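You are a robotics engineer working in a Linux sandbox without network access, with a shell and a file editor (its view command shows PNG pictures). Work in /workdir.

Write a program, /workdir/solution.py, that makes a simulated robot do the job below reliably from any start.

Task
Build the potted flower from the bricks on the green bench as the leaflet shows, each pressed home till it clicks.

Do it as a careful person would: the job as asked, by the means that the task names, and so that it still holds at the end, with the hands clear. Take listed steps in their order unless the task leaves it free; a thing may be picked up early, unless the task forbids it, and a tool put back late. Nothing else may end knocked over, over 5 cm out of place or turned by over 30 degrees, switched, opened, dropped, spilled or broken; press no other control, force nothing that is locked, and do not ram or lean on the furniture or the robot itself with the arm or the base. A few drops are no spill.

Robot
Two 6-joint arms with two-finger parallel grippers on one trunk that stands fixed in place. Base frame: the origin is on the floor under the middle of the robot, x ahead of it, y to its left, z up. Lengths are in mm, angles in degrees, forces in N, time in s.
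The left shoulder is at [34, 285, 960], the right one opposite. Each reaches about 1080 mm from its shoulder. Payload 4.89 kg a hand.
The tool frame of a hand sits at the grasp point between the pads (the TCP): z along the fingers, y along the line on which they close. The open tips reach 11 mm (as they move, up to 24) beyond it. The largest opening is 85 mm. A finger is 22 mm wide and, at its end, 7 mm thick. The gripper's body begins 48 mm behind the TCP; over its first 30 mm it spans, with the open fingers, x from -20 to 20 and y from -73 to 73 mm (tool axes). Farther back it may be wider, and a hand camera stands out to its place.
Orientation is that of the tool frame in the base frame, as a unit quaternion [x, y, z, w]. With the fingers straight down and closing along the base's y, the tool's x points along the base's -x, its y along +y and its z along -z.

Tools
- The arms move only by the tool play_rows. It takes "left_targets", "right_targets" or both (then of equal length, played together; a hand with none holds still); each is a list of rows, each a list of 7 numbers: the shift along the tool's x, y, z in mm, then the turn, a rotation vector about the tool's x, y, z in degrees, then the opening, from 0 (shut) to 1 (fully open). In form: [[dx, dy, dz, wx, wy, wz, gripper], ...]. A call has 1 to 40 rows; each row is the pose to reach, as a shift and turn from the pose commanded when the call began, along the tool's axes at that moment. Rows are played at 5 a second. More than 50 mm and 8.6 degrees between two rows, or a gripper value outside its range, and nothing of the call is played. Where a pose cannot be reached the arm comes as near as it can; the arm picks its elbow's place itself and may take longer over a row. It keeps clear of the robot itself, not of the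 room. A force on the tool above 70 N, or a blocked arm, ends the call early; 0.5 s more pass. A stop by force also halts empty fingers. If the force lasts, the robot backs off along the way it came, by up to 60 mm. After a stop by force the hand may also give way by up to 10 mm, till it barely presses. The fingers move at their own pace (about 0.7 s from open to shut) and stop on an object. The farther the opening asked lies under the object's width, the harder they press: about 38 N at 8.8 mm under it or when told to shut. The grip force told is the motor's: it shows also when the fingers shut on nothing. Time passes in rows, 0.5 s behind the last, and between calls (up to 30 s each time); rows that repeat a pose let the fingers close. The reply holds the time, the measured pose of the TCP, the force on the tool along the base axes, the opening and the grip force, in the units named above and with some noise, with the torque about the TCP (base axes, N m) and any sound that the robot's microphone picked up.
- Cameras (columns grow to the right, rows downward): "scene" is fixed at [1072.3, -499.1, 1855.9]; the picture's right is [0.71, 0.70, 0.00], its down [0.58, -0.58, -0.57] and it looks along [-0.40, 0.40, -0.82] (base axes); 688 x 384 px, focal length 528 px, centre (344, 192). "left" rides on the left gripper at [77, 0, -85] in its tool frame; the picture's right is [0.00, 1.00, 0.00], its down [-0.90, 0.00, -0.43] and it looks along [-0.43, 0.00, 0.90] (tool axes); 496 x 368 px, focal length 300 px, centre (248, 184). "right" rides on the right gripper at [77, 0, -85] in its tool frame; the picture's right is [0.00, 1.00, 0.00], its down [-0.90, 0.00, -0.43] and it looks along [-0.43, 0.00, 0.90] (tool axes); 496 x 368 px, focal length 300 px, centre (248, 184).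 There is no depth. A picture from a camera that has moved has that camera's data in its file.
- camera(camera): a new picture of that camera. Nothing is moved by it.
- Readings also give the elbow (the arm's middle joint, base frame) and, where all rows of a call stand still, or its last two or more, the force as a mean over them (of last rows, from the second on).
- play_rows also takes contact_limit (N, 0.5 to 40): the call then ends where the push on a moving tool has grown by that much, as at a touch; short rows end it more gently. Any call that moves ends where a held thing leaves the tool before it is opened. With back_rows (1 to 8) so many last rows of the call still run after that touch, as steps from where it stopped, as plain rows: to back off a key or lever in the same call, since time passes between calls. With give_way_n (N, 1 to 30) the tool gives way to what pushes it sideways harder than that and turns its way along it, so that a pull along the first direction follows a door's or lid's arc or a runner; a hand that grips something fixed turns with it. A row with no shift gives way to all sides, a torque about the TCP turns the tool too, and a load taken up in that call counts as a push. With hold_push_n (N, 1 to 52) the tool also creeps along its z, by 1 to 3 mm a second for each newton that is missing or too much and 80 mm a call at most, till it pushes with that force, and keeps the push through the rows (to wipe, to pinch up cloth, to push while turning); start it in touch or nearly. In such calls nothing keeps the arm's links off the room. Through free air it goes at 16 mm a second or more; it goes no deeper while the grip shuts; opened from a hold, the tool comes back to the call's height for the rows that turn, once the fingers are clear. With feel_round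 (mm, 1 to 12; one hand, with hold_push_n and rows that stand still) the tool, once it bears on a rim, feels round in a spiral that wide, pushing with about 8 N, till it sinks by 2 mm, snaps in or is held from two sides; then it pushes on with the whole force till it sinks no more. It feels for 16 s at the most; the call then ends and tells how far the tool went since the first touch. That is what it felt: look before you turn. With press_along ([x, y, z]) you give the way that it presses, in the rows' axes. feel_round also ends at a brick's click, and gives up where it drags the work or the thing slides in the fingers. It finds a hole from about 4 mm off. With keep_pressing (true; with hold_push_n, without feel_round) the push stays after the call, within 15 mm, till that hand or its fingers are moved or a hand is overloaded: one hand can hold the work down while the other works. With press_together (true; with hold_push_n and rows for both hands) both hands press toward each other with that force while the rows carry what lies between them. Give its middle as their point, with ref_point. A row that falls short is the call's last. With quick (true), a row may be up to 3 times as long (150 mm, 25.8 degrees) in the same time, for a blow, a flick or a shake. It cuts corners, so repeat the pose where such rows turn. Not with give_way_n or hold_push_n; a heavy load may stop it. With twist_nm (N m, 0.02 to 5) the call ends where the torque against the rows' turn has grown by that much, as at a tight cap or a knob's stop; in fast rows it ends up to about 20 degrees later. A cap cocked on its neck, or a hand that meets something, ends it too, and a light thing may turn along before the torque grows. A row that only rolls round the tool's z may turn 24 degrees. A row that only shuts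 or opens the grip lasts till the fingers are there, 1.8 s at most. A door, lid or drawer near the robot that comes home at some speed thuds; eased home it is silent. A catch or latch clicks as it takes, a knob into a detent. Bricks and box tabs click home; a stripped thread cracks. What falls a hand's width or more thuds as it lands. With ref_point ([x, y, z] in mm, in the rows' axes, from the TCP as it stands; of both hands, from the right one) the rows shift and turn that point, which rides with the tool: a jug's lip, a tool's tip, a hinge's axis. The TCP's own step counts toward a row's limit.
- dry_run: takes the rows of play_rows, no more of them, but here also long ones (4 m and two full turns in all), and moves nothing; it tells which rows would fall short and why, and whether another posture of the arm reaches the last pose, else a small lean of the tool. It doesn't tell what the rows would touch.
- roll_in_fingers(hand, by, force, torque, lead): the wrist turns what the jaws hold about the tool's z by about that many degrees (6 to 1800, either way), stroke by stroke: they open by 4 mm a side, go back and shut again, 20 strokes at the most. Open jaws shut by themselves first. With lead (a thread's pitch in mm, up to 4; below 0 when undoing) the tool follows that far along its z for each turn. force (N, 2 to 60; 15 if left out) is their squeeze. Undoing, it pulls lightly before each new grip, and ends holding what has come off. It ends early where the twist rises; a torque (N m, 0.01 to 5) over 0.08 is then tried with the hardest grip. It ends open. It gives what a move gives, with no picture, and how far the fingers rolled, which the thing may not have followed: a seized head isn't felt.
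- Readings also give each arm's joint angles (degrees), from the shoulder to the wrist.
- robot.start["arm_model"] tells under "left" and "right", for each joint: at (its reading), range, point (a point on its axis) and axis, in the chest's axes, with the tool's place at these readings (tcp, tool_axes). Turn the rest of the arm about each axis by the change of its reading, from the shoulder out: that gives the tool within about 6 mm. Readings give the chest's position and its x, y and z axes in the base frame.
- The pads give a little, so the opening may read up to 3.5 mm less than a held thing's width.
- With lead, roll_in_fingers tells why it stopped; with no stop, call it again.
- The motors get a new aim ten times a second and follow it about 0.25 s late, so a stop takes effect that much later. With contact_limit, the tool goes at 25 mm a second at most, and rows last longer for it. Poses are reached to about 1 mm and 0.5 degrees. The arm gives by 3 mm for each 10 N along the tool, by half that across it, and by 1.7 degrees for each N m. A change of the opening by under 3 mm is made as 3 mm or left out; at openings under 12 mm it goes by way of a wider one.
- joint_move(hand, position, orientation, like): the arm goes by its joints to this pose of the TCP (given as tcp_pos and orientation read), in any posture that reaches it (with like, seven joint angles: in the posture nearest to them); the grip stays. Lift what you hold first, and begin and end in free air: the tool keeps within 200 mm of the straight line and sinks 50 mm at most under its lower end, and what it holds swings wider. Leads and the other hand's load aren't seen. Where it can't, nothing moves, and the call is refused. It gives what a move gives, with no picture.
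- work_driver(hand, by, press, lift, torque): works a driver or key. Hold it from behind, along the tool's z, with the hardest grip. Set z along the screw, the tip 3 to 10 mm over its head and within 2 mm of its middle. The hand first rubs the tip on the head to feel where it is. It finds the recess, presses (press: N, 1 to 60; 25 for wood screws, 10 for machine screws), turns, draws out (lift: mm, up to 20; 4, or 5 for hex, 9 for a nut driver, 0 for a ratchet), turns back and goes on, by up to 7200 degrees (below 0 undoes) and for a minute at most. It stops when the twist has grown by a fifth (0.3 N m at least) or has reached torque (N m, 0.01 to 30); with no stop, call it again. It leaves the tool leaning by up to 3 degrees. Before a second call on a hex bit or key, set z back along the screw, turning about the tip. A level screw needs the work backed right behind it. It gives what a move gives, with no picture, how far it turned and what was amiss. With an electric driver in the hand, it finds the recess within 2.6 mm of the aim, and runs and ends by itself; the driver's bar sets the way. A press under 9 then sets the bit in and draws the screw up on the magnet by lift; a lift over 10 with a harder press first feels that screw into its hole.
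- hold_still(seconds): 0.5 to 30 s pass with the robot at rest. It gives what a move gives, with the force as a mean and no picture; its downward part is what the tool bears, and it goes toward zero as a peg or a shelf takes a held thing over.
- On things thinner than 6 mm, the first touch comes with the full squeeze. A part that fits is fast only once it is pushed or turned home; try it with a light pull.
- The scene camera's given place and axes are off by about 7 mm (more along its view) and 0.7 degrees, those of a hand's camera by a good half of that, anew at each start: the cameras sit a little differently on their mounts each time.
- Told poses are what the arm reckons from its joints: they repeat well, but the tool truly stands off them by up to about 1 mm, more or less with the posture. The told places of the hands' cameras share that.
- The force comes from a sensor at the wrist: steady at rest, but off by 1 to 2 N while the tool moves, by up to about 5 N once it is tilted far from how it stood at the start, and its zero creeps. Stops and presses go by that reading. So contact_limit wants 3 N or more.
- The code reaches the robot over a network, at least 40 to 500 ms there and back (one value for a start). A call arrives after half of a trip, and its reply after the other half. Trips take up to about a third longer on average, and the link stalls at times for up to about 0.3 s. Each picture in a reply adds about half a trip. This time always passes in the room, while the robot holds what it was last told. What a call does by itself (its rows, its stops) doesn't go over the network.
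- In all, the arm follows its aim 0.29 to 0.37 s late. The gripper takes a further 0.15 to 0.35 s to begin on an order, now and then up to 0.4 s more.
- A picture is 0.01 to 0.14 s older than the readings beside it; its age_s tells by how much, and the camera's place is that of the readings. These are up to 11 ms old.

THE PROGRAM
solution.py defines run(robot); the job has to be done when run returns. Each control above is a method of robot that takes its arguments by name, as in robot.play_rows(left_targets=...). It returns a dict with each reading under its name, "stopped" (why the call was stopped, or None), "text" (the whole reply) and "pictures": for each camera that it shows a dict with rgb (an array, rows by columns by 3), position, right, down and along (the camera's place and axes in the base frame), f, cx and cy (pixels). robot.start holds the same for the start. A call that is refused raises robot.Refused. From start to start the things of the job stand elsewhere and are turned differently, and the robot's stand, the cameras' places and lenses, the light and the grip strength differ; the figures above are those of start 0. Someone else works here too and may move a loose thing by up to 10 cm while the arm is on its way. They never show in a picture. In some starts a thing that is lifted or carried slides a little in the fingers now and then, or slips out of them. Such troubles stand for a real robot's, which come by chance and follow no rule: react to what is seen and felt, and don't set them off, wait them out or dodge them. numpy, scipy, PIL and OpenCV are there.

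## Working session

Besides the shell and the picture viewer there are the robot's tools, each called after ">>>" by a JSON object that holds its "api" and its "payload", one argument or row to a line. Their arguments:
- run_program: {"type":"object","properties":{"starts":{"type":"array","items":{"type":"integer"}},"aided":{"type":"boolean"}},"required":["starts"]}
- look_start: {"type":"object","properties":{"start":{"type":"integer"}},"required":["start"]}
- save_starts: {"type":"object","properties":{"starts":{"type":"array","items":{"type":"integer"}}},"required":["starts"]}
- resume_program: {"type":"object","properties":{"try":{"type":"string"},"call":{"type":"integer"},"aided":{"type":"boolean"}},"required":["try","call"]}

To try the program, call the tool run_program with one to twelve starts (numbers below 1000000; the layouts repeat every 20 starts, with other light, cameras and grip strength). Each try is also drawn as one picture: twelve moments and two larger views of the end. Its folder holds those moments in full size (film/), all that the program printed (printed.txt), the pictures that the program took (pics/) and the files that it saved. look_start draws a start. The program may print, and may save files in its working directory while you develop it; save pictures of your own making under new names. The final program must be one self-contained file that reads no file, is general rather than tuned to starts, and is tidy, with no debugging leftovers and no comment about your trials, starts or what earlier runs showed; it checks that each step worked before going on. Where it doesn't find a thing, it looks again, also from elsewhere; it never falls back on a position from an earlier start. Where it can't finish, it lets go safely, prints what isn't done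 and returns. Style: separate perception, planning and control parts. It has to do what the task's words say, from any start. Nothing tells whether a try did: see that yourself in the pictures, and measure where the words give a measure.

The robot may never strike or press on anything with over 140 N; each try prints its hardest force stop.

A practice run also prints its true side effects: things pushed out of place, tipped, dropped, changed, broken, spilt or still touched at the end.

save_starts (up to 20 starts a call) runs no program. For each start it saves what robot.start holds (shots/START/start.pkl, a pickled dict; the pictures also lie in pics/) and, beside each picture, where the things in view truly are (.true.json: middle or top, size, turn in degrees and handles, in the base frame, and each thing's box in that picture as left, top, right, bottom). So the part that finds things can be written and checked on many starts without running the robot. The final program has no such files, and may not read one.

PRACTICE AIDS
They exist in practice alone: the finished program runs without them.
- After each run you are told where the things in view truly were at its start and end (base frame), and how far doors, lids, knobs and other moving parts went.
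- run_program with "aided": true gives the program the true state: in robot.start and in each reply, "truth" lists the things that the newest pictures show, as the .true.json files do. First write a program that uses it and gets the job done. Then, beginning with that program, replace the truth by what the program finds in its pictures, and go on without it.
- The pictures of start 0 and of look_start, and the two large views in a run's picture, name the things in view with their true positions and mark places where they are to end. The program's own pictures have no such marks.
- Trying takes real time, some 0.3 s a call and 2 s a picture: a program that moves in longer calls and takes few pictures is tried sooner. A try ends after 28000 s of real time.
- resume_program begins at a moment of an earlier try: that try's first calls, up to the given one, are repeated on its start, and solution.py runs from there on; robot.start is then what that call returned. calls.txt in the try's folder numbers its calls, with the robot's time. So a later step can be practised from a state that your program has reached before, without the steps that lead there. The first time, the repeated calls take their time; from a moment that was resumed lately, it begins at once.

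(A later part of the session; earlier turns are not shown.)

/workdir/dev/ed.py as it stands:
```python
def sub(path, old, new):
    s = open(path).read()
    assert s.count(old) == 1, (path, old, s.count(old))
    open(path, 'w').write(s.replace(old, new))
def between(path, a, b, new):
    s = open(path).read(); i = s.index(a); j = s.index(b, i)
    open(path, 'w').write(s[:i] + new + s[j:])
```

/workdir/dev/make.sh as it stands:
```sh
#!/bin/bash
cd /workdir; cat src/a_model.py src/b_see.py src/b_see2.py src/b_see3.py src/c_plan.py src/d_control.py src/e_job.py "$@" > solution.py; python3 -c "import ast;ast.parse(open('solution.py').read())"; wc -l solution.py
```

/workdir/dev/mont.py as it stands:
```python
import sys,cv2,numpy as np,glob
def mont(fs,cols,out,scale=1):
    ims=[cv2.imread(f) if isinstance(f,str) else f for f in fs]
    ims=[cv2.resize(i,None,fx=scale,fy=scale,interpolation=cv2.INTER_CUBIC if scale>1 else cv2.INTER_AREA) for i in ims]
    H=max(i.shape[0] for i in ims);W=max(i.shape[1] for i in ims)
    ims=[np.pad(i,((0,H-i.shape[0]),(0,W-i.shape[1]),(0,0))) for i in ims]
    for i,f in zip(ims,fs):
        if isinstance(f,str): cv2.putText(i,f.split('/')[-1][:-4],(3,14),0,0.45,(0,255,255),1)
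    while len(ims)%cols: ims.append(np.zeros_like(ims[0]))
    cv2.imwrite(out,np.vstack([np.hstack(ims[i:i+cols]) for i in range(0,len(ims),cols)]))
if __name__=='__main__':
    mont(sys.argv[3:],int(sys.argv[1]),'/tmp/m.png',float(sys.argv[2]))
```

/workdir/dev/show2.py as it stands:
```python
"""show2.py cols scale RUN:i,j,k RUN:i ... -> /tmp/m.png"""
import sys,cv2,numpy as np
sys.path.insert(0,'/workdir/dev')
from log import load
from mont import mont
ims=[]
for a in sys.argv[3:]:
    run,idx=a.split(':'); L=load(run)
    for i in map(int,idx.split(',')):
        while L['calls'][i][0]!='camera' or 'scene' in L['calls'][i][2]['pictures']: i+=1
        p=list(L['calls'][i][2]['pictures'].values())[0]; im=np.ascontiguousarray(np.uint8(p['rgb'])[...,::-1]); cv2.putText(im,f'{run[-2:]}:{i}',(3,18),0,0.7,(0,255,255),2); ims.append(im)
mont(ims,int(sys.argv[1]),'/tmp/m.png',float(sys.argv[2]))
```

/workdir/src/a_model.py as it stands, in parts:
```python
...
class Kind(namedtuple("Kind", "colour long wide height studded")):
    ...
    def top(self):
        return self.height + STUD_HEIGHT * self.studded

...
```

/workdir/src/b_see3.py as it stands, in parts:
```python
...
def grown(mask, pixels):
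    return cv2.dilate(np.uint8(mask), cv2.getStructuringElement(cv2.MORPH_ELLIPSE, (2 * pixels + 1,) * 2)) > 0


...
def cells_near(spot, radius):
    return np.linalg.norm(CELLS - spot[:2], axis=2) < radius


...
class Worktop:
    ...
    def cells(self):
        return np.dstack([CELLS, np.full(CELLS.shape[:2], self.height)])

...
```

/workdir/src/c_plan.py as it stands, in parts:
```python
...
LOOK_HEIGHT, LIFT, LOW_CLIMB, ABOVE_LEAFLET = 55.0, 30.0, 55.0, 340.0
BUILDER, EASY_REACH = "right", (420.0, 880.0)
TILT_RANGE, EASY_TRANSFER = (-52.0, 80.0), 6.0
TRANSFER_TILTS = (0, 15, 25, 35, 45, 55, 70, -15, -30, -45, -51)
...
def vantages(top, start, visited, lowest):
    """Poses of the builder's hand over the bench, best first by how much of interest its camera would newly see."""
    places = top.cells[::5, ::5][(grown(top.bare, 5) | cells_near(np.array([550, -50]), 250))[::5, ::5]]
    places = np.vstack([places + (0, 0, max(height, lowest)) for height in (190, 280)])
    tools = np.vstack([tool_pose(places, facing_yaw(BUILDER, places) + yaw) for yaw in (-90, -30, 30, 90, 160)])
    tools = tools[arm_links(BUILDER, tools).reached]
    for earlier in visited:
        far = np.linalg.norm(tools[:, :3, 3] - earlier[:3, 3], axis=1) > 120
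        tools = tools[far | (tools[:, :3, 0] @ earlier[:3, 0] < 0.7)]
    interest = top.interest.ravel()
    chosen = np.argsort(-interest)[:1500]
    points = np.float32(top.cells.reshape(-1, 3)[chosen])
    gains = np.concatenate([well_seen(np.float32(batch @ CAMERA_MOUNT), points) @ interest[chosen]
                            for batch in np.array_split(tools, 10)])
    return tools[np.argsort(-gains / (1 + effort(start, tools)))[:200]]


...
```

```bash
cd /workdir && python3 dev/log.py 025_start70 412 450 | cut -c1-170; sed -n '/^40[0-9] Step/,$p' runs/025_start70/log.txt; python3 dev/show2.py 3 1 025_start70:415,427,429,433,448,525
```

```text
412 t802 play r n3 g0  p[512.  -37.8 770.4] (68, 0) F[ 0.5 -0.6  0.3] w31.5  
413 t804 play r n5 g0  p[511.7 -38.  800.5] (68, 0) F[ 0.8 -0.2 -0.3] w31.5  
414 t806 play r n9 g0  p[612.6  97.3 915.2] (89, 0) F[ 1.  -0.7 -0.5] w31.5  
415 camera right
416 t809 play r n3 g0  p[612.7  96.3 915. ] (89, 0) F[ 0.  -0.2 -0.7] w31.5  
417 t811 play r n9 g0 {'contact_limit': 5.0} p[612.7  95.4 892.4] (89, 0) F[ 0.8 -0.1  0.8] w31.5  
418 t812 play r n3 g0  p[613.2  96.2 892.1] (89, 0) F[-0.3 -1.9  4.5] w31.5  
419 t814 play r n3 g0  p[612.6  97.3 890.6] (89, 0) F[ 0.2 -1.4  2.1] w31.5  
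420 t815 play r n4 g0 {'contact_limit': 4} p[612.8  97.5 887.9] (89, 0) F[ 0.6 -0.7  1. ] w31.5 click stopped in row 4 (right hand): the force on the tool changed by as m
421 t817 play r n6 g0 {'hold_push_n': 8} p[612.8  97.5 887.8] (89, 0) F[-0.4 -1.6  8.1] w31.5  
422 t819 play r n6 g0 {'hold_push_n': 14} p[612.9  97.4 887.7] (89, 0) F[-1.6 -2.8 13.9] w31.5  
423 t821 play r n6 g0 {'hold_push_n': 1} p[612.9  97.5 887.8] (89, 0) F[ 0.6 -0.6  2.6] w31.5  
424 t823 play r n6 g0 {'hold_push_n': 8} p[612.9  97.5 887.8] (89, 0) F[-0.3 -1.2  6.6] w31.5  
425 t825 play r n6 g0 {'hold_push_n': 14} p[613.   97.4 887.7] (89, 0) F[-1.7 -2.7 14.1] w31.5  
426 t827 play r n6 g0 {'hold_push_n': 1} p[612.9  97.6 887.8] (89, 0) F[ 0.8 -0.9  2.6] w31.5  
427 camera right
428 t828 play r n3 g0  p[612.7  97.6 893.4] (89, 0) F[ 1.  -0.1 -1.1] w31.5 pop 
429 camera right
430 t831 play r n15 g0 {'contact_limit': 5.0} p[613.   97.4 887.7] (89, 0) F[ 1.2 -0.9  0.8] w31.5 click stopped in row 5 (right hand): the force on the tool changed by a
431 t832 play r n3 g44  p[613.   97.4 887.8] (89, 0) F[ 0.8 -0.8  0.3] w43.7  
432 t834 play r n6 g44  p[612.7  97.5 942.9] (89, 0) F[ 0.5 -0.8 -0.8] w43.7  
433 camera right
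434 t838 play r n3 g0  p[612.6 105.6 932.8] (89, 0) F[ 0.3 -0.3  0.1] w0.0  
435 t839 play r n3 g0  p[612.6 105.6 932.7] (89, 0) F[-0.1 -0.5  0.3] w0.0  
436 t842 play r n12 g0 {'contact_limit': 5.0} p[612.6 105.9 903. ] (89, 0) F[ 0.  -0.1  1. ] w0.0  stopped in row 12 (right hand): the force on the tool changed by as mu
437 t844 play r n6 g0 {'hold_push_n': 8} p[612.5 105.6 902.7] (89, 0) F[-1.4 -1.9  8.3] w0.0  
438 t846 play r n6 g0 {'hold_push_n': 14} p[612.5 105.5 902.5] (89, 0) F[-1.7 -2.1 14.4] w0.0  
439 t848 play r n6 g0 {'hold_push_n': 1} p[612.5 105.6 902.9] (89, 0) F[0.4 0.  1. ] w0.0  
440 t850 play r n3 g0  p[612.3 105.4 914.7] (89, 0) F[ 0.4 -0.1  0.3] w0.0  
441 t851 play r n3 g0  p[612.4 105.3 914.6] (89, 0) F[ 0.7  0.2 -0.2] w0.0  
442 t853 play r n6 g0 {'contact_limit': 5.0} p[612.6 105.8 902.7] (89, 0) F[-0.1 -0.6  1.5] w0.0  stopped in row 6 (right hand): the force on the tool changed by as muc
443 t855 play r n6 g0 {'hold_push_n': 8} p[612.5 105.8 902.5] (89, 0) F[ 0.7 -1.8  6.9] w0.0  
444 t857 play r n6 g0 {'hold_push_n': 14} p[612.5 105.8 902.4] (89, 0) F[-0.2 -3.2 14.1] w0.0  
445 t859 play r n6 g0 {'hold_push_n': 1} p[612.6 105.9 902.7] (89, 0) F[ 0.5 -0.3  1.1] w0.0  
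446 t860 play r n3 g0  p[612.  106.2 915.1] (89, 0) F[ 0.3 -0.9 -0.5] w0.0  
447 t862 play r n5 g85  p[612.9 105.7 957.9] (89, 0) F[ 1.2 -0.7  0. ] w85.3  
448 camera right
449 t868 play r n19 g44  p[670.6  -8.2 825. ] (-2, 0) F[ 0.3 -0.2 -0.1] w43.7  
407 Step 9: the yellow 2x2 brick is pressed home.
421    touch [-0.2  0.4  2.5]
421    first 2.5
424    end 2.4 [2.5]
427    end 2.4 [2.5]
430    stick [0.83 0.44 0.41]
440    fingertips 0.1 []
446    fingertips -0.1 []
449    confirm True [0.96 0.82 1.   0.96] 0.5
449 Step 9: the red 2x2 brick is pressed home.
462    touch [-0.1 -0.3  1.5]
462    first 1.5
464    end -0.5 [-0.5]
467    confirm True [0.96 1.   1.   0.92] 0.1
467 Step 9: the red 2x2 brick is pressed home.
480    touch [-0.1  0.5  2.9]
480    first 2.9
485    end -2.9 [-2.9]
488    confirm True [0.91 1.   1.   0.98] 0.1
488 Step 10: the red 2x4 brick is pressed home.
503    touch [-0.2 -0.2  3.2]
503    first 3.2
507    end -0.6 [-0.8]
510    confirm True [0.97 1.   1.   0.  ] 0.7
510 Step 11: the white 2x2 tile is pressed home.
510 A joint may have sprung, so the flower gets a last press from the top.
517    fingertips 0.1 []
524    fingertips 0.0 []
526 The potted flower is built.Traceback (most recent call last):
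  File "/workdir/dev/show2.py", line 10, in <module>
    while L['calls'][i][0]!='camera' or 'scene' in L['calls'][i][2]['pictures']: i+=1
          ~~~~~~~~~~^^^
IndexError: list index out of range
```

View /tmp/m.png

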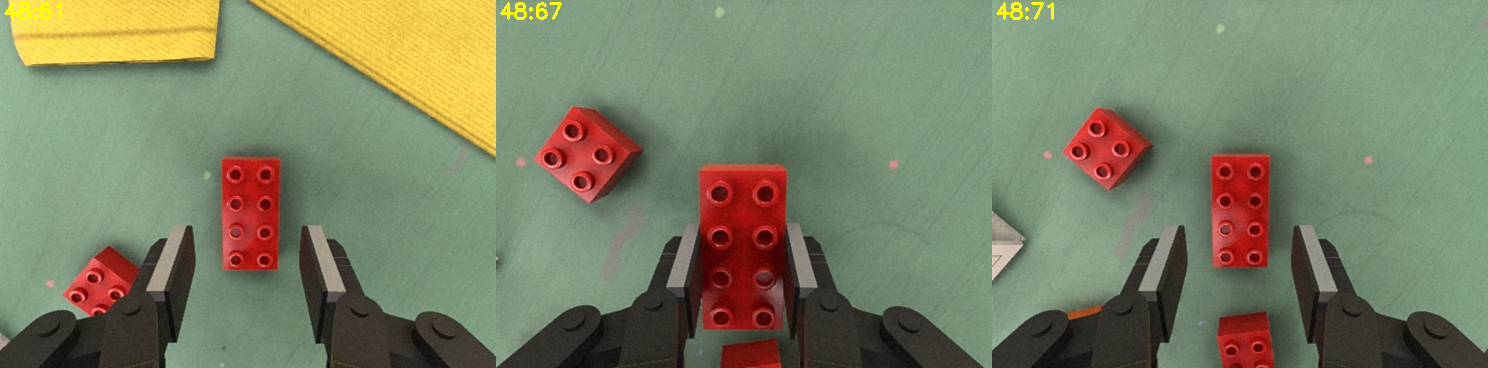

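```bash
cd /workdir && cat src/a_model.py
```

```text
"""Builds the potted flower of the brick leaflet.

The file has five parts: what is known beforehand (bricks, leaflet, robot), perception, planning,
control, and the job itself. Lengths are in mm, angles in degrees, forces in N; a pose is a 4 x 4 matrix.
"""
from collections import defaultdict, namedtuple
from copy import copy
from dataclasses import dataclass
from functools import cached_property, lru_cache
from heapq import nsmallest
from itertools import islice, pairwise, product
from operator import itemgetter

import cv2
import numpy as np
from scipy.optimize import least_squares
from scipy.spatial.transform import Rotation

# ======================================================================================================
# What is known beforehand
# ======================================================================================================

PITCH, PLAY = 16.0, 0.2
BRICK, PLATE = 19.2, 6.4
STUD_HEIGHT, STUD_RADII, BEVEL = 4.2, (4.65, 2.85), 0.15
WALL, TUBE_RADII = 3.0, (6.6, 4.8)
USUAL_BENCH_HEIGHT = 740.0


def stud_grid(long, wide):
    return PITCH * np.array([(i - (long - 1) / 2, j - (wide - 1) / 2)
                             for i in range(long) for j in range(wide)]).reshape(-1, 2)


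class Kind(namedtuple("Kind", "colour long wide height studded")):
    """A sort of part. Its frame sits in the middle of its underside, x along its length, z up."""

    @property
    def size(self):
        return np.array([self.long * PITCH - PLAY, self.wide * PITCH - PLAY, self.height])

    @property
    def top(self):
        return self.height + STUD_HEIGHT * self.studded

    @property
    def studs(self):
        return stud_grid(self.long, self.wide * self.studded)

    @property
    def tubes(self):
        return stud_grid(self.long - 1, self.wide - 1)

    @property
    def symmetry(self):
        """The smallest turn about its upright that leaves it looking the same."""
        return 90 if self.long == self.wide else 180

    def __str__(self):
        sort = "brick" if self.height == BRICK else "plate" if self.studded else "tile"
        return f"{self.colour} {self.wide}x{self.long} {sort}"


BASE = Kind("blue", 6, 6, PLATE, True)
POT = Kind("orange", 4, 2, BRICK, True)
SOIL = Kind("black", 4, 2, PLATE, True)
STEM = Kind("green", 2, 2, BRICK, True)
LEAVES = Kind("green", 6, 2, PLATE, True)
LONG_PETAL = Kind("red", 4, 2, BRICK, True)
SHORT_PETAL = Kind("red", 2, 2, BRICK, True)
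HEART = Kind("yellow", 2, 2, BRICK, True)
CAP = Kind("white", 2, 2, PLATE, False)

# The leaflet's steps 2 to 11, layer on layer over the base plate: (kind, x, y in studs, turn).
LAYERS = (
    ((POT, 0, -1, 0), (POT, 0, 1, 0)),
    ((POT, -1, 0, 90), (POT, 1, 0, 90)),
    ((SOIL, 0, -1, 0), (SOIL, 0, 1, 0)),
    ((STEM, 0, 0, 0),),
    ((LEAVES, 0, 0, 0),),
    ((STEM, 0, 0, 0),),
    ((LONG_PETAL, 0, 0, 0),),
    ((HEART, 0, 0, 0), (SHORT_PETAL, -2, 0, 0), (SHORT_PETAL, 2, 0, 0)),
    ((LONG_PETAL, 0, 0, 0),),
    ((CAP, 0, 0, 0),),
)

LEAFLET_WIDTH, LEAFLET_HEIGHT, LEAFLET_DEPTH, LEAFLET_LEAN = 420.0, 297.0, 193.0, 27.0

ARM_FOOT = {"right": np.array([60.0, -420.0, 960.0]), "left": np.array([60.0, 420.0, 960.0])}
ARM_INWARD = {"right": 1.0, "left": -1.0}
UPPER_ARM, FOREARM, WRIST_ASIDE, WRIST_AHEAD, WRIST_TO_TCP = 425.0, 392.0, 136.0, 100.0, 242.0
FLANGE_TO_TCP, FLANGE_RADIUS = 117.0, 42.0
FULL_OPENING, FINGER_WIDTH = 85.0, 22.0
CORNERS = np.array([(x, y, z) for x in (-1, 1) for y in (-1, 1) for z in (-1, 1)])
CAMERA_MOUNT = np.array([[0, -0.90251, -0.43067, 76.9], [1, 0, 0, 0], [0, -0.43067, 0.90251, -84.3], [0, 0, 0, 1]])


def tip_reach(opening):
    """How far the fingertips stand beyond the TCP: they swing on links as they close."""
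    return np.sqrt(57.5 ** 2 - (opening / 2 - 5.5) ** 2) - 33.1


def pose(position=(0, 0, 0), turn=(0, 0, 0)):
    """A pose from a position and a rotation vector."""
    result = np.eye(4)
    result[:3, :3] = cv2.Rodrigues(np.radians(np.array(turn, float)))[0]
    result[:3, 3] = position
    return result


def level_pose(x, y, z, yaw):
    return pose((x, y, z), (0, 0, yaw))


def shifted(start, shift):
    """The same pose, moved along the base axes."""
    return pose(shift) @ start


def inverse(frame):
    return np.linalg.inv(frame)


def carry(frame, points):
    return np.asarray(points) @ frame[:3, :3].T + frame[:3, 3]


def heading(vector):
    return np.degrees(np.arctan2(vector[..., 1], vector[..., 0]))


def wrap(angle, period=360.0):
    return (angle + period / 2) % period - period / 2


def distance(first, second):
    return np.linalg.norm(first[:3, 3] - second[:3, 3])


def turn_between(first, second):
    return np.degrees(np.arccos(np.clip((np.sum(first[:3, :3] * second[:3, :3]) - 1) / 2, -1, 1)))


def tool_pose(position, yaw, tilt=0.0):
    """Fingers down, turned by yaw, then tilted about their closing line; a positive tilt lifts the camera.

    Arrays of positions and angles give a stack of poses.
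    """
    x, y, z, yaw, tilt = np.broadcast_arrays(*np.moveaxis(position, -1, 0), np.radians(yaw), np.radians(tilt))
    cos, sin, down, lean, zero = np.cos(yaw), np.sin(yaw), -np.cos(tilt), np.sin(tilt), np.zeros(x.shape)
    rows = np.array([[down * cos, -sin, -lean * cos, x], [down * sin, cos, -lean * sin, y],
                     [lean, zero, down, z], [zero, zero, zero, zero + 1]])
    return np.moveaxis(rows, (0, 1), (-2, -1))


def yaw_and_tilt(tool):
    yaw = heading(tool[:3, 1]) - 90
    return yaw, np.degrees(np.arctan2(tool[2, 0], -tool[2, 2]))


@lru_cache(maxsize=None)
def hand_balls(opening):
    """Balls (x, y, z, radius in the tool frame) that cover the fingers, and those that cover the rest."""
    half, tip = opening / 2, tip_reach(opening)
    fingers = [(x, side * (half + radius), tip - back, radius) for side in (-1, 1)
               for back, radius in ((3.5, 3.5), (9, 4), (15, 5), (22, 6), (30, 7))
               for x in np.linspace(radius - 11, 11 - radius, 4)]
    joint, knuckle = np.array([half + 22, tip - 51]), np.array([59, -80])
    body = [(x, side * y, z, 10) for side in (-1, 1) for x in (-9, 9)
            for y, z in [(half + 11, tip - 40)] + [joint + (knuckle - joint) * t for t in (0, 0.33, 0.66, 1)]]
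    body += [(0, y, -70, 22) for y in (-36, -12, 12, 36)] + [(0, 0, -100, 39), (50, 0, -105, 20)]
    body += [(84, y, -97, 27) for y in (-10, 10)] + [(-48, y, z, 12) for y in (-9, 9) for z in (-92, -113)]
    return np.array(fingers), np.array(body, float)


def leaflet_boxes(foot, margin):
    """The leaning board and the prop behind it; their frame is in the middle of the board's lower edge."""
    board = foot @ pose(turn=(-LEAFLET_LEAN, 0, 0)) @ pose((0, 2, LEAFLET_HEIGHT / 2))
    prop = foot @ pose((0, LEAFLET_DEPTH - 55, 75))
    return [(board, np.array([LEAFLET_WIDTH / 2, 2, LEAFLET_HEIGHT / 2]) + margin),
            (prop, np.array([LEAFLET_WIDTH / 2, 55, 75]) + margin)]


def stand_boxes(side):
    """What a hand may meet of the robot itself: the beam, the post on it, and the other arm when it is parked."""
    return [(pose((0, 0, 905)), np.array([140, 560, 65])), (pose((0, 0, 1050)), np.array([70, 70, 450])),
            (pose((50, 440 * ARM_INWARD[side], 1200)), np.array([200, 170, 260]))]


def corners_of(box):
    frame, half = box
    return carry(frame, CORNERS * half)


def box_gaps(centres, radii, boxes, ample):
    """For each row of balls: the least gap between them and any of the boxes, but no more than `ample`."""
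    gaps, radii = np.full(centres.shape[:2], ample), np.broadcast_to(radii, centres.shape[:2])
    low, high = (centres - radii[..., None] - ample), (centres + radii[..., None] + ample)
    least, most = low.min((0, 1), initial=np.inf), high.max((0, 1), initial=-np.inf)
    for frame, half in boxes:
        middle, extent = frame[:3, 3], np.abs(frame[:3, :3]) @ half
        if (least < middle + extent).all() and (most > middle - extent).all():
            near = (low[..., 2] < middle[2] + extent[2]) & (low[..., 0] < middle[0] + extent[0])
            outside = np.abs((centres[near] - middle) @ frame[:3, :3]) - half
            apart = np.linalg.norm(np.maximum(outside, 0), axis=1) + np.minimum(outside.max(1), 0)
            gaps[near] = np.minimum(gaps[near], apart - radii[near])
    return gaps.min(1)


Slot = namedtuple("Slot", "step kind place")


def leaflet_slots():
    """Where each part belongs in the base plate's frame, in building order."""
    slots, floor = [], BASE.height
    for step, layer in enumerate(LAYERS, start=2):
        slots += [Slot(step, kind, level_pose(x * PITCH, y * PITCH, floor, turn)) for kind, x, y, turn in layer]
        floor += layer[0][0].height
    return slots


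def studs_under(number):
    """The studs that a slot's part goes onto, in the slot's frame."""
    slot = SLOTS[number]
    below = [part for part in assembly(inverse(slot.place), number) if abs(part.pose[2, 3] + part.kind.height) < 1]
    studs = np.vstack([carry(part.pose, np.pad(part.kind.studs, ((0, 0), (0, 1)))) for part in below])
    return studs[(np.abs(studs[:, :2]) < slot.kind.size[:2] / 2).all(1), :2]


SLOTS = leaflet_slots()
KINDS = tuple(dict.fromkeys(slot.kind for slot in SLOTS))


@dataclass(eq=False)
class Part:
    """`blur` tells how coarse the picture was in which it was found, in mm for each pixel."""

    kind: Kind
    pose: np.ndarray
    blur: float = 1.0

    @property
    def middle(self):
        return carry(self.pose, (0, 0, self.kind.height / 2))

    @property
    def upright(self):
        return self.pose[2, 2] > 0.99

    @cached_property
    def box(self):
        """Its bounds with the studs, as (pose of the middle, half sizes)."""
        half = np.append(self.kind.size[:2], self.kind.top) / 2
        return self.pose @ pose((0, 0, half[2])), half

    @property
    def lowest(self):
        return corners_of(self.box)[:, 2].min()

    def stands_on(self, height):
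        return self.upright and abs(self.pose[2, 3] - height) < 2.5


def put_down(part, height):
    """The part raised or lowered till it lies on a level top."""
    return Part(part.kind, shifted(part.pose, (0, 0, height - part.lowest)))


def squared(part, direction, goal):
    """The part turned about its middle by the least turn that brings a direction onto the goal."""
    turn = np.cross(direction, goal) / np.sinc(np.arccos(min(direction @ goal, 1.0)) / np.pi)
    return Part(part.kind, pose(part.middle, np.degrees(turn)) @ pose(-part.middle) @ part.pose)


def part_balls(part):
    """Balls that cover a part's top and underside."""
    half = part.kind.size[:2] / 2 - 3
    grid = [(x, y, z) for x in np.linspace(-1, 1, 2 * part.kind.long + 1) * half[0]
            for y in np.linspace(-1, 1, 3) * half[1] for z in (3.0, part.kind.top - 3)]
    return np.c_[carry(part.pose, grid), np.full(len(grid), 3.0)]


def is_over(part, others, within):
    """Whether a part would meet one of the others if it sank by so much."""
    balls = part_balls(part)
    lowered = balls[:, :3] - np.outer(np.linspace(within / 3, within, 3), (0, 0, 1))[:, None]
    return box_gaps(lowered, balls[:, 3], [other.box for other in others], 1.0).min() < 0


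def moved(parts, frame):
    return [Part(part.kind, frame @ part.pose) for part in parts]


def assembly(base_pose, count):
    """The base plate with the first so many parts on it."""
    return [Part(BASE, base_pose)] + [Part(slot.kind, base_pose @ slot.place) for slot in SLOTS[:count]]


class Trouble(Exception):
    """A step that did not work out; the job decides what to try next."""


# A picture that makes no sense may also upset the sums; that is dealt with like any other trouble.
SETBACKS = (Trouble, ValueError, IndexError, cv2.error)
```

```bash
cd /workdir && cat src/b_see.py src/b_see2.py
```

```text
# ======================================================================================================
# Perception
# ======================================================================================================

LABELS = {name: number for number, name in
          enumerate(("other", "bench", "grey", "white", "black", "red", "orange", "yellow", "green", "blue"))}
BENCH_COLOUR = np.float32([120, 150, 128])
PATTERN_TRUST, EDGE_ERROR = 0.5, 1.5
FINE_REACHES = (4, 3, 2, 1.5, 1.2, 1.2)
ON_BENCH, ANY_HEIGHT = (10, 10, 0.3, 0.05, 0.05, 10), (10, 10, 8, 0.5, 0.5, 10)


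def sample(image, pixels):
    """The image, interpolated at an array (rows x columns x 2) of pixel places."""
    return cv2.remap(image, np.float32(pixels - 0.5), None, cv2.INTER_LINEAR, borderMode=cv2.BORDER_REPLICATE)


class View:
    """One picture with its camera. `fix` is how the camera truly sits against its told place, if that is known."""

    def __init__(self, picture, fix=None, opening=None):
        self.told = pose(picture["position"])
        self.told[:3, :3] = Rotation.from_matrix(np.c_[picture["right"], picture["down"], picture["along"]]).as_matrix()
        self.picture, self.opening = picture, opening
        self.fix, self.spread, self.doubt = (np.eye(4), ANY_HEIGHT, 6.0) if fix is None else (fix, ON_BENCH, 1.5)
        self.focal, self.centre = picture["f"], np.array([picture["cx"], picture["cy"]])
        self.rgb = np.float32(picture["rgb"])
        self.size = np.array(self.rgb.shape[1::-1])

    @property
    def camera(self):
        return self.told @ self.fix

    @property
    def tool(self):
        return self.told @ inverse(CAMERA_MOUNT)

    def pinhole(self, local):
        return self.focal * local[..., :2] / np.maximum(local[..., 2:], 1.0) + self.centre

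    def project(self, points):
        return self.pinhole(carry(inverse(self.camera), points))

    def scale_at(self, point):
        """Pixels for each millimetre."""
        return self.focal / max(carry(inverse(self.camera), point)[2], 1.0)

    def blur_at(self, point):
        """How many millimetres of a level top one pixel spans there; one at the least."""
        sight = self.camera[:3, 3] - point
        return max(1.0, sight @ sight / max(sight[2], 1.0) / self.focal)

    def on_level(self, pixels, height):
        """Where the rays through these pixels meet a level plane."""
        flat = (np.asarray(pixels, float) - self.centre) / self.focal
        rays = np.concatenate([flat, np.ones_like(flat[..., :1])], -1) @ self.camera[:3, :3].T
        return self.camera[:3, 3] + rays * ((self.camera[2, 3] - height) / np.maximum(-rays[..., 2:], 1e-3))

    def look_up(self, image, pixels):
        at = np.clip(pixels, 0, self.size - 1).astype(np.int32)
        return image[at[..., 1], at[..., 0]]

    def cover(self, solids):
        """A mask of where convex solids show, each given by its corners."""
        mask = np.zeros(self.rgb.shape[:2], np.uint8)
        for corners in solids:
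            if carry(inverse(self.camera), corners)[:, 2].max() > 10:
                hull = cv2.convexHull(np.int32(np.clip(self.project(corners) - 0.5, -1e4, 1e4) * 8))
                cv2.fillConvexPoly(mask, hull, 1, shift=3)
        return mask > 0

    def silhouette(self, parts):
        return self.cover(carry(part.pose, solid) for part in parts for solid in solid_model(part.kind))

    @cached_property
    def open_field(self):
        """A mask of the pixels that are neither on the border nor behind the hand's own fingers."""
        mask = np.zeros(self.rgb.shape[:2], np.uint8)
        mask[3:-3, 3:-3] = 1
        if self.opening is not None:
            balls = np.vstack(hand_balls(round(self.opening)))
            local = carry(inverse(CAMERA_MOUNT @ self.fix), balls[:, :3])
            for middle, radius in zip(local, balls[:, 3]):
                if middle[2] > 2 * radius:
                    spot = tuple(int(value) for value in self.pinhole(middle))
                    cv2.circle(mask, spot, int(self.focal * (1.25 * radius + self.doubt) / middle[2]), 0, -1)
        return mask > 0

    @cached_property
    def smooth(self):
        return cv2.GaussianBlur(self.rgb, (0, 0), 0.7)

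    @cached_property
    def labels(self):
        """A colour name for each pixel, judged against the bench round it to cancel light and colour cast."""
        image = cv2.GaussianBlur(self.rgb, (0, 0), 1.0)
        hue, saturation, value = cv2.split(cv2.cvtColor(image / 255, cv2.COLOR_RGB2HSV))
        bench = (hue > 70) & (hue < 190) & (saturation > 0.08) & (saturation < 0.42) & (value > 0.2)
        usual = np.median(image[bench], 0) if bench.sum() > 500 else BENCH_COLOUR
        for _ in range(2):
            weighted = np.dstack([image, np.ones_like(hue)]) * bench[..., None]
            local = cv2.GaussianBlur(cv2.resize(weighted, None, fx=0.125, fy=0.125, interpolation=cv2.INTER_AREA),
                                     (0, 0), 4)
            local = cv2.resize((local[..., :3] + 0.02 * usual) / (local[..., 3:] + 0.02), tuple(self.size))
            hue, saturation, value = cv2.split(cv2.cvtColor(image / local * BENCH_COLOUR / 150, cv2.COLOR_RGB2HSV))
            bench = (hue > 95) & (hue < 175) & (saturation > 0.115) & (saturation < 0.36) & (value > 0.4)
        hue = (hue + 40) % 360 - 40
        pale = saturation < 0.115
        tests = {"bench": bench,
                 "white": (saturation < 0.2) & (value > 1.15),
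                 "black": ((saturation < 0.38) & (value < 0.45)) | (pale & (value < 0.7)),
                 "grey": pale,
                 "red": (hue < 11) & (saturation > 0.2),
                 "orange": (hue < 34) & (saturation > 0.25),
                 "yellow": (hue > 34) & (hue < 65) & (saturation > 0.3),
                 "green": (hue > 105) & (hue < 165) & (saturation > 0.36),
                 "blue": (hue > 200) & (hue < 255)}
        return np.select(list(tests.values()), [LABELS[name] for name in tests]).astype(np.uint8)

    def shows(self, *colours):
        return np.any([self.labels == LABELS[colour] for colour in colours], 0) & self.open_field

    @cached_property
    def slopes(self):
        return [cv2.Sobel(self.smooth, cv2.CV_32F, 1 - axis, axis, scale=0.125) for axis in (0, 1)]

    @cached_property
    def noise(self):
        """The colour slope (levels for each pixel) that grain alone makes."""
        return max(0.8, float(np.median(np.linalg.norm(self.slopes[0][::3, ::3], axis=2))))

    @cached_property
    def grain(self):
        """Edge directions as complex numbers of doubled angle: size 1 on a clear edge, 0 on plain ground."""
        x, y = self.slopes
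        xx, yy, xy = (cv2.GaussianBlur((a * b).sum(2), (0, 0), 0.8) for a, b in ((x, x), (y, y), (x, y)))
        return np.complex64((xx - yy + 2j * xy) / (xx + yy + (4 * self.noise) ** 2) * self.open_field)

    def blind_to(self, balls):
        """The same view without what these balls (x, y, z, radius) may hide."""
        rays = np.float32(np.dstack([(np.indices(self.size).T - self.centre) / self.focal, np.ones(self.size[::-1])]))
        rays /= np.linalg.norm(rays, axis=2, keepdims=True)
        rest = copy(self)
        rest.open_field = self.open_field.copy()
        for middle, radius in zip(np.float32(carry(inverse(self.camera), balls[:, :3])), balls[:, 3]):
            rest.open_field &= rays @ middle < np.sqrt(max(middle @ middle - radius ** 2, 0))
        return rest

    def beyond(self, parts):
        """The same view, blind along the edges that these parts account for."""
        points, directions, _ = visible_edges(self, parts)
        strokes = self.project(points[:, None] + directions[:, None] * [[-1.2], [1.2]]) - 0.5
        lines = cv2.polylines(np.zeros(self.rgb.shape[:2], np.uint8), np.int32(strokes * 8), False, 1, 2, shift=3)
        grain, rest = self.grain, copy(self)
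        rest.open_field, rest.grain = self.open_field & (lines == 0), grain * (lines == 0)
        return rest


@lru_cache(maxsize=None)
def solid_model(kind):
    """The corners of a part's body and of each of its studs."""
    angles = np.arange(8) * np.pi / 4
    stud = np.array([(STUD_RADII[0] * np.cos(a), STUD_RADII[0] * np.sin(a), z)
                     for a in angles for z in (kind.height, kind.top)])
    return [(CORNERS + (0, 0, 1)) * kind.size / 2] + [stud + (x, y, 0) for x, y in kind.studs]


def rim_points(kind, inset):
    """Points round the underside, so far in from its edge, each with the direction of that edge."""
    half, axes = kind.size / 2 - inset, np.eye(3)
    return np.array([(t * (half[along] - 2) * axes[along] + side * half[1 - along] * axes[1 - along], axes[along])
                     for along in (0, 1) for side in (-1, 1) for t in np.linspace(-1, 1, int(half[along] / 2))])


@lru_cache(maxsize=None)
def edge_model(kind):
    """Points on a part's edges, each as five rows: place, direction, the two faces' normals, the faces' widths.

    The last number marks the fine pattern: the studs on top, the tubes and the rim underneath.
    """
    rows, size, axes = [], kind.size - (2 * BEVEL, 2 * BEVEL, 0), np.eye(3)
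    for along, first, second in ((0, 1, 2), (1, 0, 2), (2, 0, 1)):
        for a, b in ((-1, -1), (-1, 1), (1, -1), (1, 1)):
            corner = (a * axes[first] + b * axes[second] + axes[2]) * size / 2
            for t in np.linspace(-1, 1, int(size[along] / 2.2)) * (size[along] / 2 - 1.5):
                rows.append((corner + t * axes[along], axes[along], a * axes[first], b * axes[second],
                             (size[second], size[first], 0)))
    for middles, radii, z, face in ((kind.studs, STUD_RADII, kind.top, axes[2]), (kind.tubes, TUBE_RADII, 0, -axes[2])):
        for x, y in middles:
            for step in range(20):
                radius, c, s = radii[step % 2], np.cos(step * np.pi / 10), np.sin(step * np.pi / 10)
                rows.append(((x + radius * c, y + radius * s, z), (-s, c, 0), face, face, (99, 99, 1)))
    rows += [(*row, -axes[2], -axes[2], (99, 99, 1)) for row in rim_points(kind, WALL)]
    return np.array(rows, float)


def hidden_by(part, eye, points):
    """Which of the points the part's body or studs hide from the eye."""
    to_part = inverse(part.pose)
    start = carry(to_part, points)
    way = carry(to_part, eye) - start
    way[np.abs(way) < 1e-9] = 1e-9
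    half = part.kind.size / 2 - (BEVEL, BEVEL, 0) - 0.05
    low, high = ((0, 0, part.kind.height / 2) + np.array([-half, half])[:, None] - start) / way
    enter, leave = np.minimum(low, high).max(1), np.maximum(low, high).min(1)
    hidden = (enter < leave) & (leave > 0)
    if part.kind.studded:
        for level in part.kind.height + STUD_HEIGHT * np.array([0.0, 0.33, 0.66, 0.98]):
            t = (level - start[:, 2]) / way[:, 2]
            spot = start[:, :2] + t[:, None] * way[:, :2]
            hidden |= ((t > -1e-6) & (np.abs(spot) < half[:2]).all(1)
                       & (np.linalg.norm(spot % PITCH - PITCH / 2, axis=1) < STUD_RADII[0] + 0.3))
    return hidden


def unhidden(view, points, parts):
    eye = view.camera[:3, 3]
    seen = np.ones(len(points), bool)
    for part in parts:
        seen[seen] = ~hidden_by(part, eye, points[seen])
    return seen


def visible_edges(view, parts, others=()):
    """The edge points of the parts that face the camera unhidden: places, directions, whether in the pattern."""
    eye, found = view.camera[:3, 3], []
    for part in parts:
        model = edge_model(part.kind)
        sight = carry(inverse(part.pose), eye) - model[:, 0]
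        facing = np.einsum("nkj,nj->nk", model[:, 2:4], sight) / np.sum(sight ** 2, 1, keepdims=True)
        breadth = facing * model[:, 4, :2] * view.focal
        model = model[(breadth.max(1) > 0) & ((breadth.min(1) <= 0) | (breadth.min(1) > 3))]
        found.append(np.c_[carry(part.pose, model[:, 0]), model[:, 1] @ part.pose[:3, :3].T, model[:, 4, 2]])
    found = np.vstack(found)
    found = found[unhidden(view, found[:, :3], [*parts, *others])]
    return found[:, :3], found[:, 3:6], found[:, 6] > 0


def visible_faces(view, parts, others=()):
    """Points spread over the parts' unhidden faces, with the colour label that each should show."""
    eye, points, labels = view.camera[:3, 3], [], []
    for part in parts:
        half = part.kind.size / 2
        ticks = [np.linspace(-1, 1, max(1, round(h / 4))) * (h - 4) if h > 5 else np.zeros(1) for h in half]
        for axis in range(3):
            side = np.sign((carry(inverse(part.pose), eye) - (0, 0, half[2]))[axis])
            if axis == 2 or half[2] > 5:
                grid = np.meshgrid(*[[side * half[i]] if i == axis else ticks[i] for i in range(3)])
                face = np.stack(grid, -1).reshape(-1, 3) + (0, 0, half[2] + 0.1 * (axis == 2))
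                face = rim_points(part.kind, WALL / 2)[:, 0] if axis == 2 and side < 0 else face
                points.append(carry(part.pose, face))
                labels.append(np.full(len(face), LABELS[part.kind.colour]))
    points, labels = np.vstack(points), np.concatenate(labels)
    seen = unhidden(view, points, [*parts, *others])
    return points[seen], labels[seen]


def image_normals(view, points, directions):
    pixels = view.project(points)
    along = view.project(points + 0.1 * directions) - pixels
    along /= np.maximum(np.linalg.norm(along, axis=1, keepdims=True), 1e-9)
    return pixels, along[:, ::-1] * (1, -1)


def nearest_edges(view, pixels, normals, reach):
    """Along each normal: the offset of the most likely picture edge, and how clear it is (0 to 1)."""
    steps = np.arange(-np.ceil(reach + 1), np.ceil(reach + 1) + 0.1, 0.5)
    line = pixels[:, None] + steps[None, :, None] * normals[:, None]
    along = (normals[:, ::-1] * (1, -1))[:, None]
    profile = sum(sample(view.smooth, line + aside * along) for aside in (-0.8, 0, 0.8)) / 3
    slope = np.linalg.norm(profile[:, 2:] - profile[:, :-2], axis=2)
    before, at, after = slope[:, :-2], slope[:, 1:-1], slope[:, 2:]
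    peak = (at >= before) & (at > after)
    offsets = steps[2:-2] + 0.25 * (before - after) / np.minimum(before - 2 * at + after, -1e-6)
    merit = peak * np.sqrt(at) * np.exp(-np.minimum((offsets / reach) ** 2, 50))
    best = (np.arange(len(pixels)), merit.argmax(1))
    clear = at[best] ** 2 / (at[best] ** 2 + (5 * view.noise) ** 2)
    return np.where(peak[best], offsets[best], 0), clear * peak[best]


def align(sights, spread, reaches=FINE_REACHES):
    """Finds the numbers that lay model edges on picture edges.

    `sights(numbers)` lists (view, camera pose, parts, the pose to carry them by, things in front of them);
    `spread` is how far each number is expected to stray from zero.
    """
    spread, numbers = np.array(spread, float), np.zeros(len(spread))
    for reach in reaches:
        matches = []
        for view, camera, parts, frame, others in sights(numbers):
            undo = view.camera @ inverse(camera) @ frame
            points, directions, fine = visible_edges(view, [Part(p.kind, undo @ p.pose) for p in parts], others)
            pixels, normals = image_normals(view, points, directions)
            keep = view.look_up(view.open_field, pixels) & (~fine | (reach <= 4))
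            if keep.sum() < 12:
                return None
            pixels, normals = pixels[keep], normals[keep]
            offsets, clear = nearest_edges(view, pixels, normals, reach)
            matches.append((carry(inverse(undo), points[keep]), normals, np.sum(pixels * normals, 1) + offsets,
                            clear * np.where(fine[keep], PATTERN_TRUST, 1.0)))

        def misses(trial):
            return np.concatenate([np.sum(view.pinhole(carry(inverse(camera) @ frame, points)) * normals, 1) - aim
                                   for (view, camera, _, frame, _), (points, normals, aim, _)
                                   in zip(sights(trial), matches)])

        trust, miss = np.concatenate([match[3] for match in matches]), misses(numbers)
        slopes = np.stack([misses(numbers + 0.01 * unit) - miss for unit in np.eye(len(spread))], 1) / 0.01
        step = np.zeros(len(spread))
        for _ in range(4):
            weights = trust / (1 + ((miss + slopes @ step) / (0.4 * reach)) ** 2) ** 2 / EDGE_ERROR ** 2
            step = -np.linalg.solve(slopes.T @ (weights[:, None] * slopes) + np.diag(spread ** -2.0),
                                    slopes.T @ (weights * miss) + numbers / spread ** 2)
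        numbers = numbers + step
    return numbers


def settle(views, parts, frame, spread, others=(), pivot=None, reaches=FINE_REACHES):
    """Refines the pose of a rigid group; it may shift along and turn about the pivot's axes within `spread`."""
    pivot = pose(frame[:3, 3]) if pivot is None else pivot
    rest = inverse(pivot) @ frame

    def placed(numbers):
        return pivot @ pose(numbers[:3], numbers[3:]) @ rest

    numbers = align(lambda trial: [(view, view.camera, parts, placed(trial), others) for view in views],
                    spread, reaches)
    return frame if numbers is None else placed(numbers)


Match = namedtuple("Match", "edges colour seen pattern")


def judge(view, parts, others=()):
    """How well the picture bears the parts out: the share of edges, of colour, and of the parts that is in view."""
    points, directions, fine = visible_edges(view, parts, others)
    pixels, normals = image_normals(view, points, directions)
    keep = view.look_up(view.open_field, pixels)
    faces, labels = visible_faces(view, parts, others)
    spots = view.project(faces)
    shown = view.look_up(view.open_field, spots)
    if keep.sum() < 12 or not shown.any():
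        return Match(0.0, 0.0, 0.0, 0.0)
    offsets, clear = nearest_edges(view, pixels[keep], normals[keep], 2.0)
    agree = (view.look_up(view.grain, pixels[keep]) * np.conj(normals[keep] @ (1, 1j)) ** 2).real > 0
    support = np.sqrt(clear) * agree * (np.abs(offsets) < 1.2)
    edges = np.mean([support[group].mean() for group in (fine[keep], ~fine[keep]) if group.sum() > 5])
    colour = np.mean(view.look_up(view.labels, spots[shown]) == labels[shown])
    return Match(edges, colour, keep.mean(), support[fine[keep]].sum() / max(fine[keep].sum(), 1))


def judge_loose(view, part, others):
    """The same for one loose part. A tile has no studs to go by, so its top must not show the underside's pattern."""
    match = judge(view, [part], others)
    if not part.kind.studded and not match.pattern:
        turned_over = Part(part.kind, part.pose @ pose((0, 0, part.kind.height), (180, 0, 0)))
        if judge(view, [turned_over], others).pattern > 0.5:
            return match._replace(edges=0.0)
    return match


def thinned(array, count):
    return array[np.linspace(0, len(array) - 1, min(len(array), count)).astype(int)]


def sweep(view, parts, frames, shifts, others=()):
    """Tries each pose at each shift in the picture; gives the one that fits best, shifted level."""
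    best_score, best = -1.0, frames[0]
    for frame in frames:
        placed = moved(parts, frame)
        points, directions, fine = visible_edges(view, placed, others)
        faces, labels = visible_faces(view, placed, others)
        if len(points) < 12 or not len(faces):
            continue
        spots = view.project(thinned(faces, 30))
        score = 0.5 * (view.look_up(view.labels, spots + shifts[:, None]) == thinned(labels, 30)).mean(1)
        likely = np.argsort(-score, kind="stable")[:500]
        score = score[likely]
        for group, share in ((fine, 0.4), (~fine, 0.6 if fine.any() else 1.0)):
            if group.any():
                pixels, normals = image_normals(view, thinned(points[group], 70), thinned(directions[group], 70))
                grain = view.look_up(view.grain, pixels + shifts[likely, None])
                score += share * (grain @ np.complex64(np.conj(normals @ (1, 1j)) ** 2)).real / len(pixels)
        if score.max() > best_score:
            middle = points.mean(0)
            way = view.on_level(view.project(middle) + shifts[likely[score.argmax()]], middle[2]) - middle
            best_score, best = score.max(), shifted(frame, way)
    return best


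def shift_grid(radius, step):
    ticks = np.arange(-int(radius / step), int(radius / step) + 1) * step
    grid = np.stack(np.meshgrid(ticks, ticks), -1).reshape(-1, 2)
    return np.float32(grid[np.linalg.norm(grid, axis=1) <= radius + 1e-6])


def turned(frame, angles):
    """The pose turned about the upright through its own origin, once for each angle."""
    return [level_pose(*frame[:3, 3], angle) @ pose(-frame[:3, 3]) @ frame for angle in angles]


def find_near(view, parts, frame, radius, angles, others=(), spread=ON_BENCH):
    """The pose of a rigid group that lies within the radius of a guess, turned by one of the angles."""
    scale, loose_height = view.scale_at(frame[:3, 3]), spread[2] > 2
    step = max(1.5, 1.2 * scale)
    frame = sweep(view, parts, turned(frame, angles), shift_grid(radius * scale, step), others)
    if loose_height:
        sight = (frame - view.camera)[:3, 3] / distance(frame, view.camera)
        frames = [shifted(trial, depth * sight) for trial in turned(frame, (-3, 0, 3)) for depth in range(-24, 25, 4)]
        frame = sweep(view, parts, frames, shift_grid(15 * step, step), others)
    frame = sweep(view, parts, turned(frame, (-4, -2, 0, 2, 4)), shift_grid(3 * step, step / 2), others)
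    return settle([view], parts, frame, spread, others, reaches=(7, 5, 5) * loose_height + FINE_REACHES)


@lru_cache(maxsize=None)
def leaflet_probes():
    """Points in the leaflet's frame, with what each earns if it shows paper and if it shows bench."""
    half, lean = LEAFLET_WIDTH / 2, pose(turn=(-LEAFLET_LEAN, 0, 0))
    across, up = np.linspace(25 - half, half - 25, 12), np.linspace(25, LEAFLET_HEIGHT - 25, 7)
    rows = [(*carry(lean, (x, 0, z)), 0.5, -0.5) for x in across[::2] for z in up[1::2]]
    for gap in (4, 10, 22):
        rows += [(*carry(lean, (x, 0, gap)), 1, -1) for x in across]
        rows += [(x, -gap, 0, -1, 1) for x in across]
        for side in (-1, 1):
            rows += [(*carry(lean, (side * (half - gap), 0, z)), 1, -1) for z in up]
            rows += [(*carry(lean, (side * (half + gap), 0, z)), -0.5, 0.3) for z in up]
    return np.array(rows, np.float32)


def leaflet_scores(view, trials, bench):
    """How well each trial (x, y, yaw of the leaflet's lower edge) parts paper from bench, up to 1."""
    probes = leaflet_probes()
    foot, turn = trials[:, :2] @ (1, 1j), np.exp(1j * np.radians(trials[:, 2]))
    flat = foot[:, None] + turn[:, None] * (probes[:, :2] @ (1, 1j))
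    pixels = view.project(np.stack([flat.real, flat.imag, np.broadcast_to(probes[:, 2] + bench, flat.shape)], -1))
    earned = (view.look_up(view.shows("white", "grey"), pixels) @ probes[:, 3]
              + view.look_up(view.shows("bench"), pixels) @ probes[:, 4])
    eye = (view.camera[:2, 3] @ (1, 1j) - foot) / turn
    height, lean = view.camera[2, 3] - bench, np.radians(LEAFLET_LEAN)
    facing = (height * np.sin(lean) - eye.imag * np.cos(lean)) / np.hypot(np.abs(eye), height)
    return earned * np.clip(facing / 0.35, 0, 1) / np.maximum(probes[:, 3:].max(1), 0).sum()


def leaflet_share(view, leaflet):
    return leaflet_scores(view, np.array([[*leaflet[:2, 3], heading(leaflet[:3, 0])]]), leaflet[2, 3])[0]


def find_leaflet(views, bench):
    """The leaflet's pose and the largest share of its outline that one view bears out."""
    def scores(trials):
        return sum(leaflet_scores(view, trials, bench) * (0.3 if view.opening is None else 1) for view in views)

    seeds = []
    for view in views:
        border = grown(opened(view.shows("white", "grey"), 3), 5) & view.shows("bench")
        seeds.append(view.on_level(np.argwhere(border)[:, ::-1], bench)[:, :2])
    seeds = np.unique(np.round(np.vstack(seeds) / 20), axis=0) * 20
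    seeds = seeds[np.linalg.norm(seeds, axis=1) < 1500]
    if not len(seeds):
        return None, 0.0
    batches = [np.c_[seeds, np.full(len(seeds), yaw)] for yaw in range(0, 360, 6)]
    best = np.vstack(batches)[np.concatenate([scores(batch) for batch in batches]).argmax()]
    for shift, turn in ((12, 2.0), (5, 1.0), (2, 0.4)):
        ticks = np.arange(-4, 5)
        trials = best + np.stack(np.meshgrid(ticks * shift, ticks * shift, ticks * turn), -1).reshape(-1, 3)
        best = trials[scores(trials).argmax()]
    leaflet = level_pose(*best[:2], bench, best[2])
    return leaflet, max(leaflet_share(view, leaflet) for view in views)
```

```bash
cd /workdir && cat > /tmp/e3.py <<'EOF'
import sys; sys.path.insert(0,'/workdir/dev')
from ed import *
sub('src/c_plan.py','''    places = top.cells[::5, ::5][(grown(top.bare, 5) | cells_near(np.array([550, -50]), 250))[::5, ::5]]
''','''    places = top.cells[::5, ::5][(grown(top.bare, 5) | cells_near(STRAIGHT_AHEAD, 280))[::5, ::5]]
''')
sub('src/c_plan.py','''BUILDER, EASY_REACH = "right", (420.0, 880.0)
''','''BUILDER, EASY_REACH, STRAIGHT_AHEAD = "right", (420.0, 880.0), np.array([550.0, 0.0])
''')
EOF
python3 /tmp/e3.py; dev/make.sh dev/wrap.py
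```

```text
2538 solution.py
```

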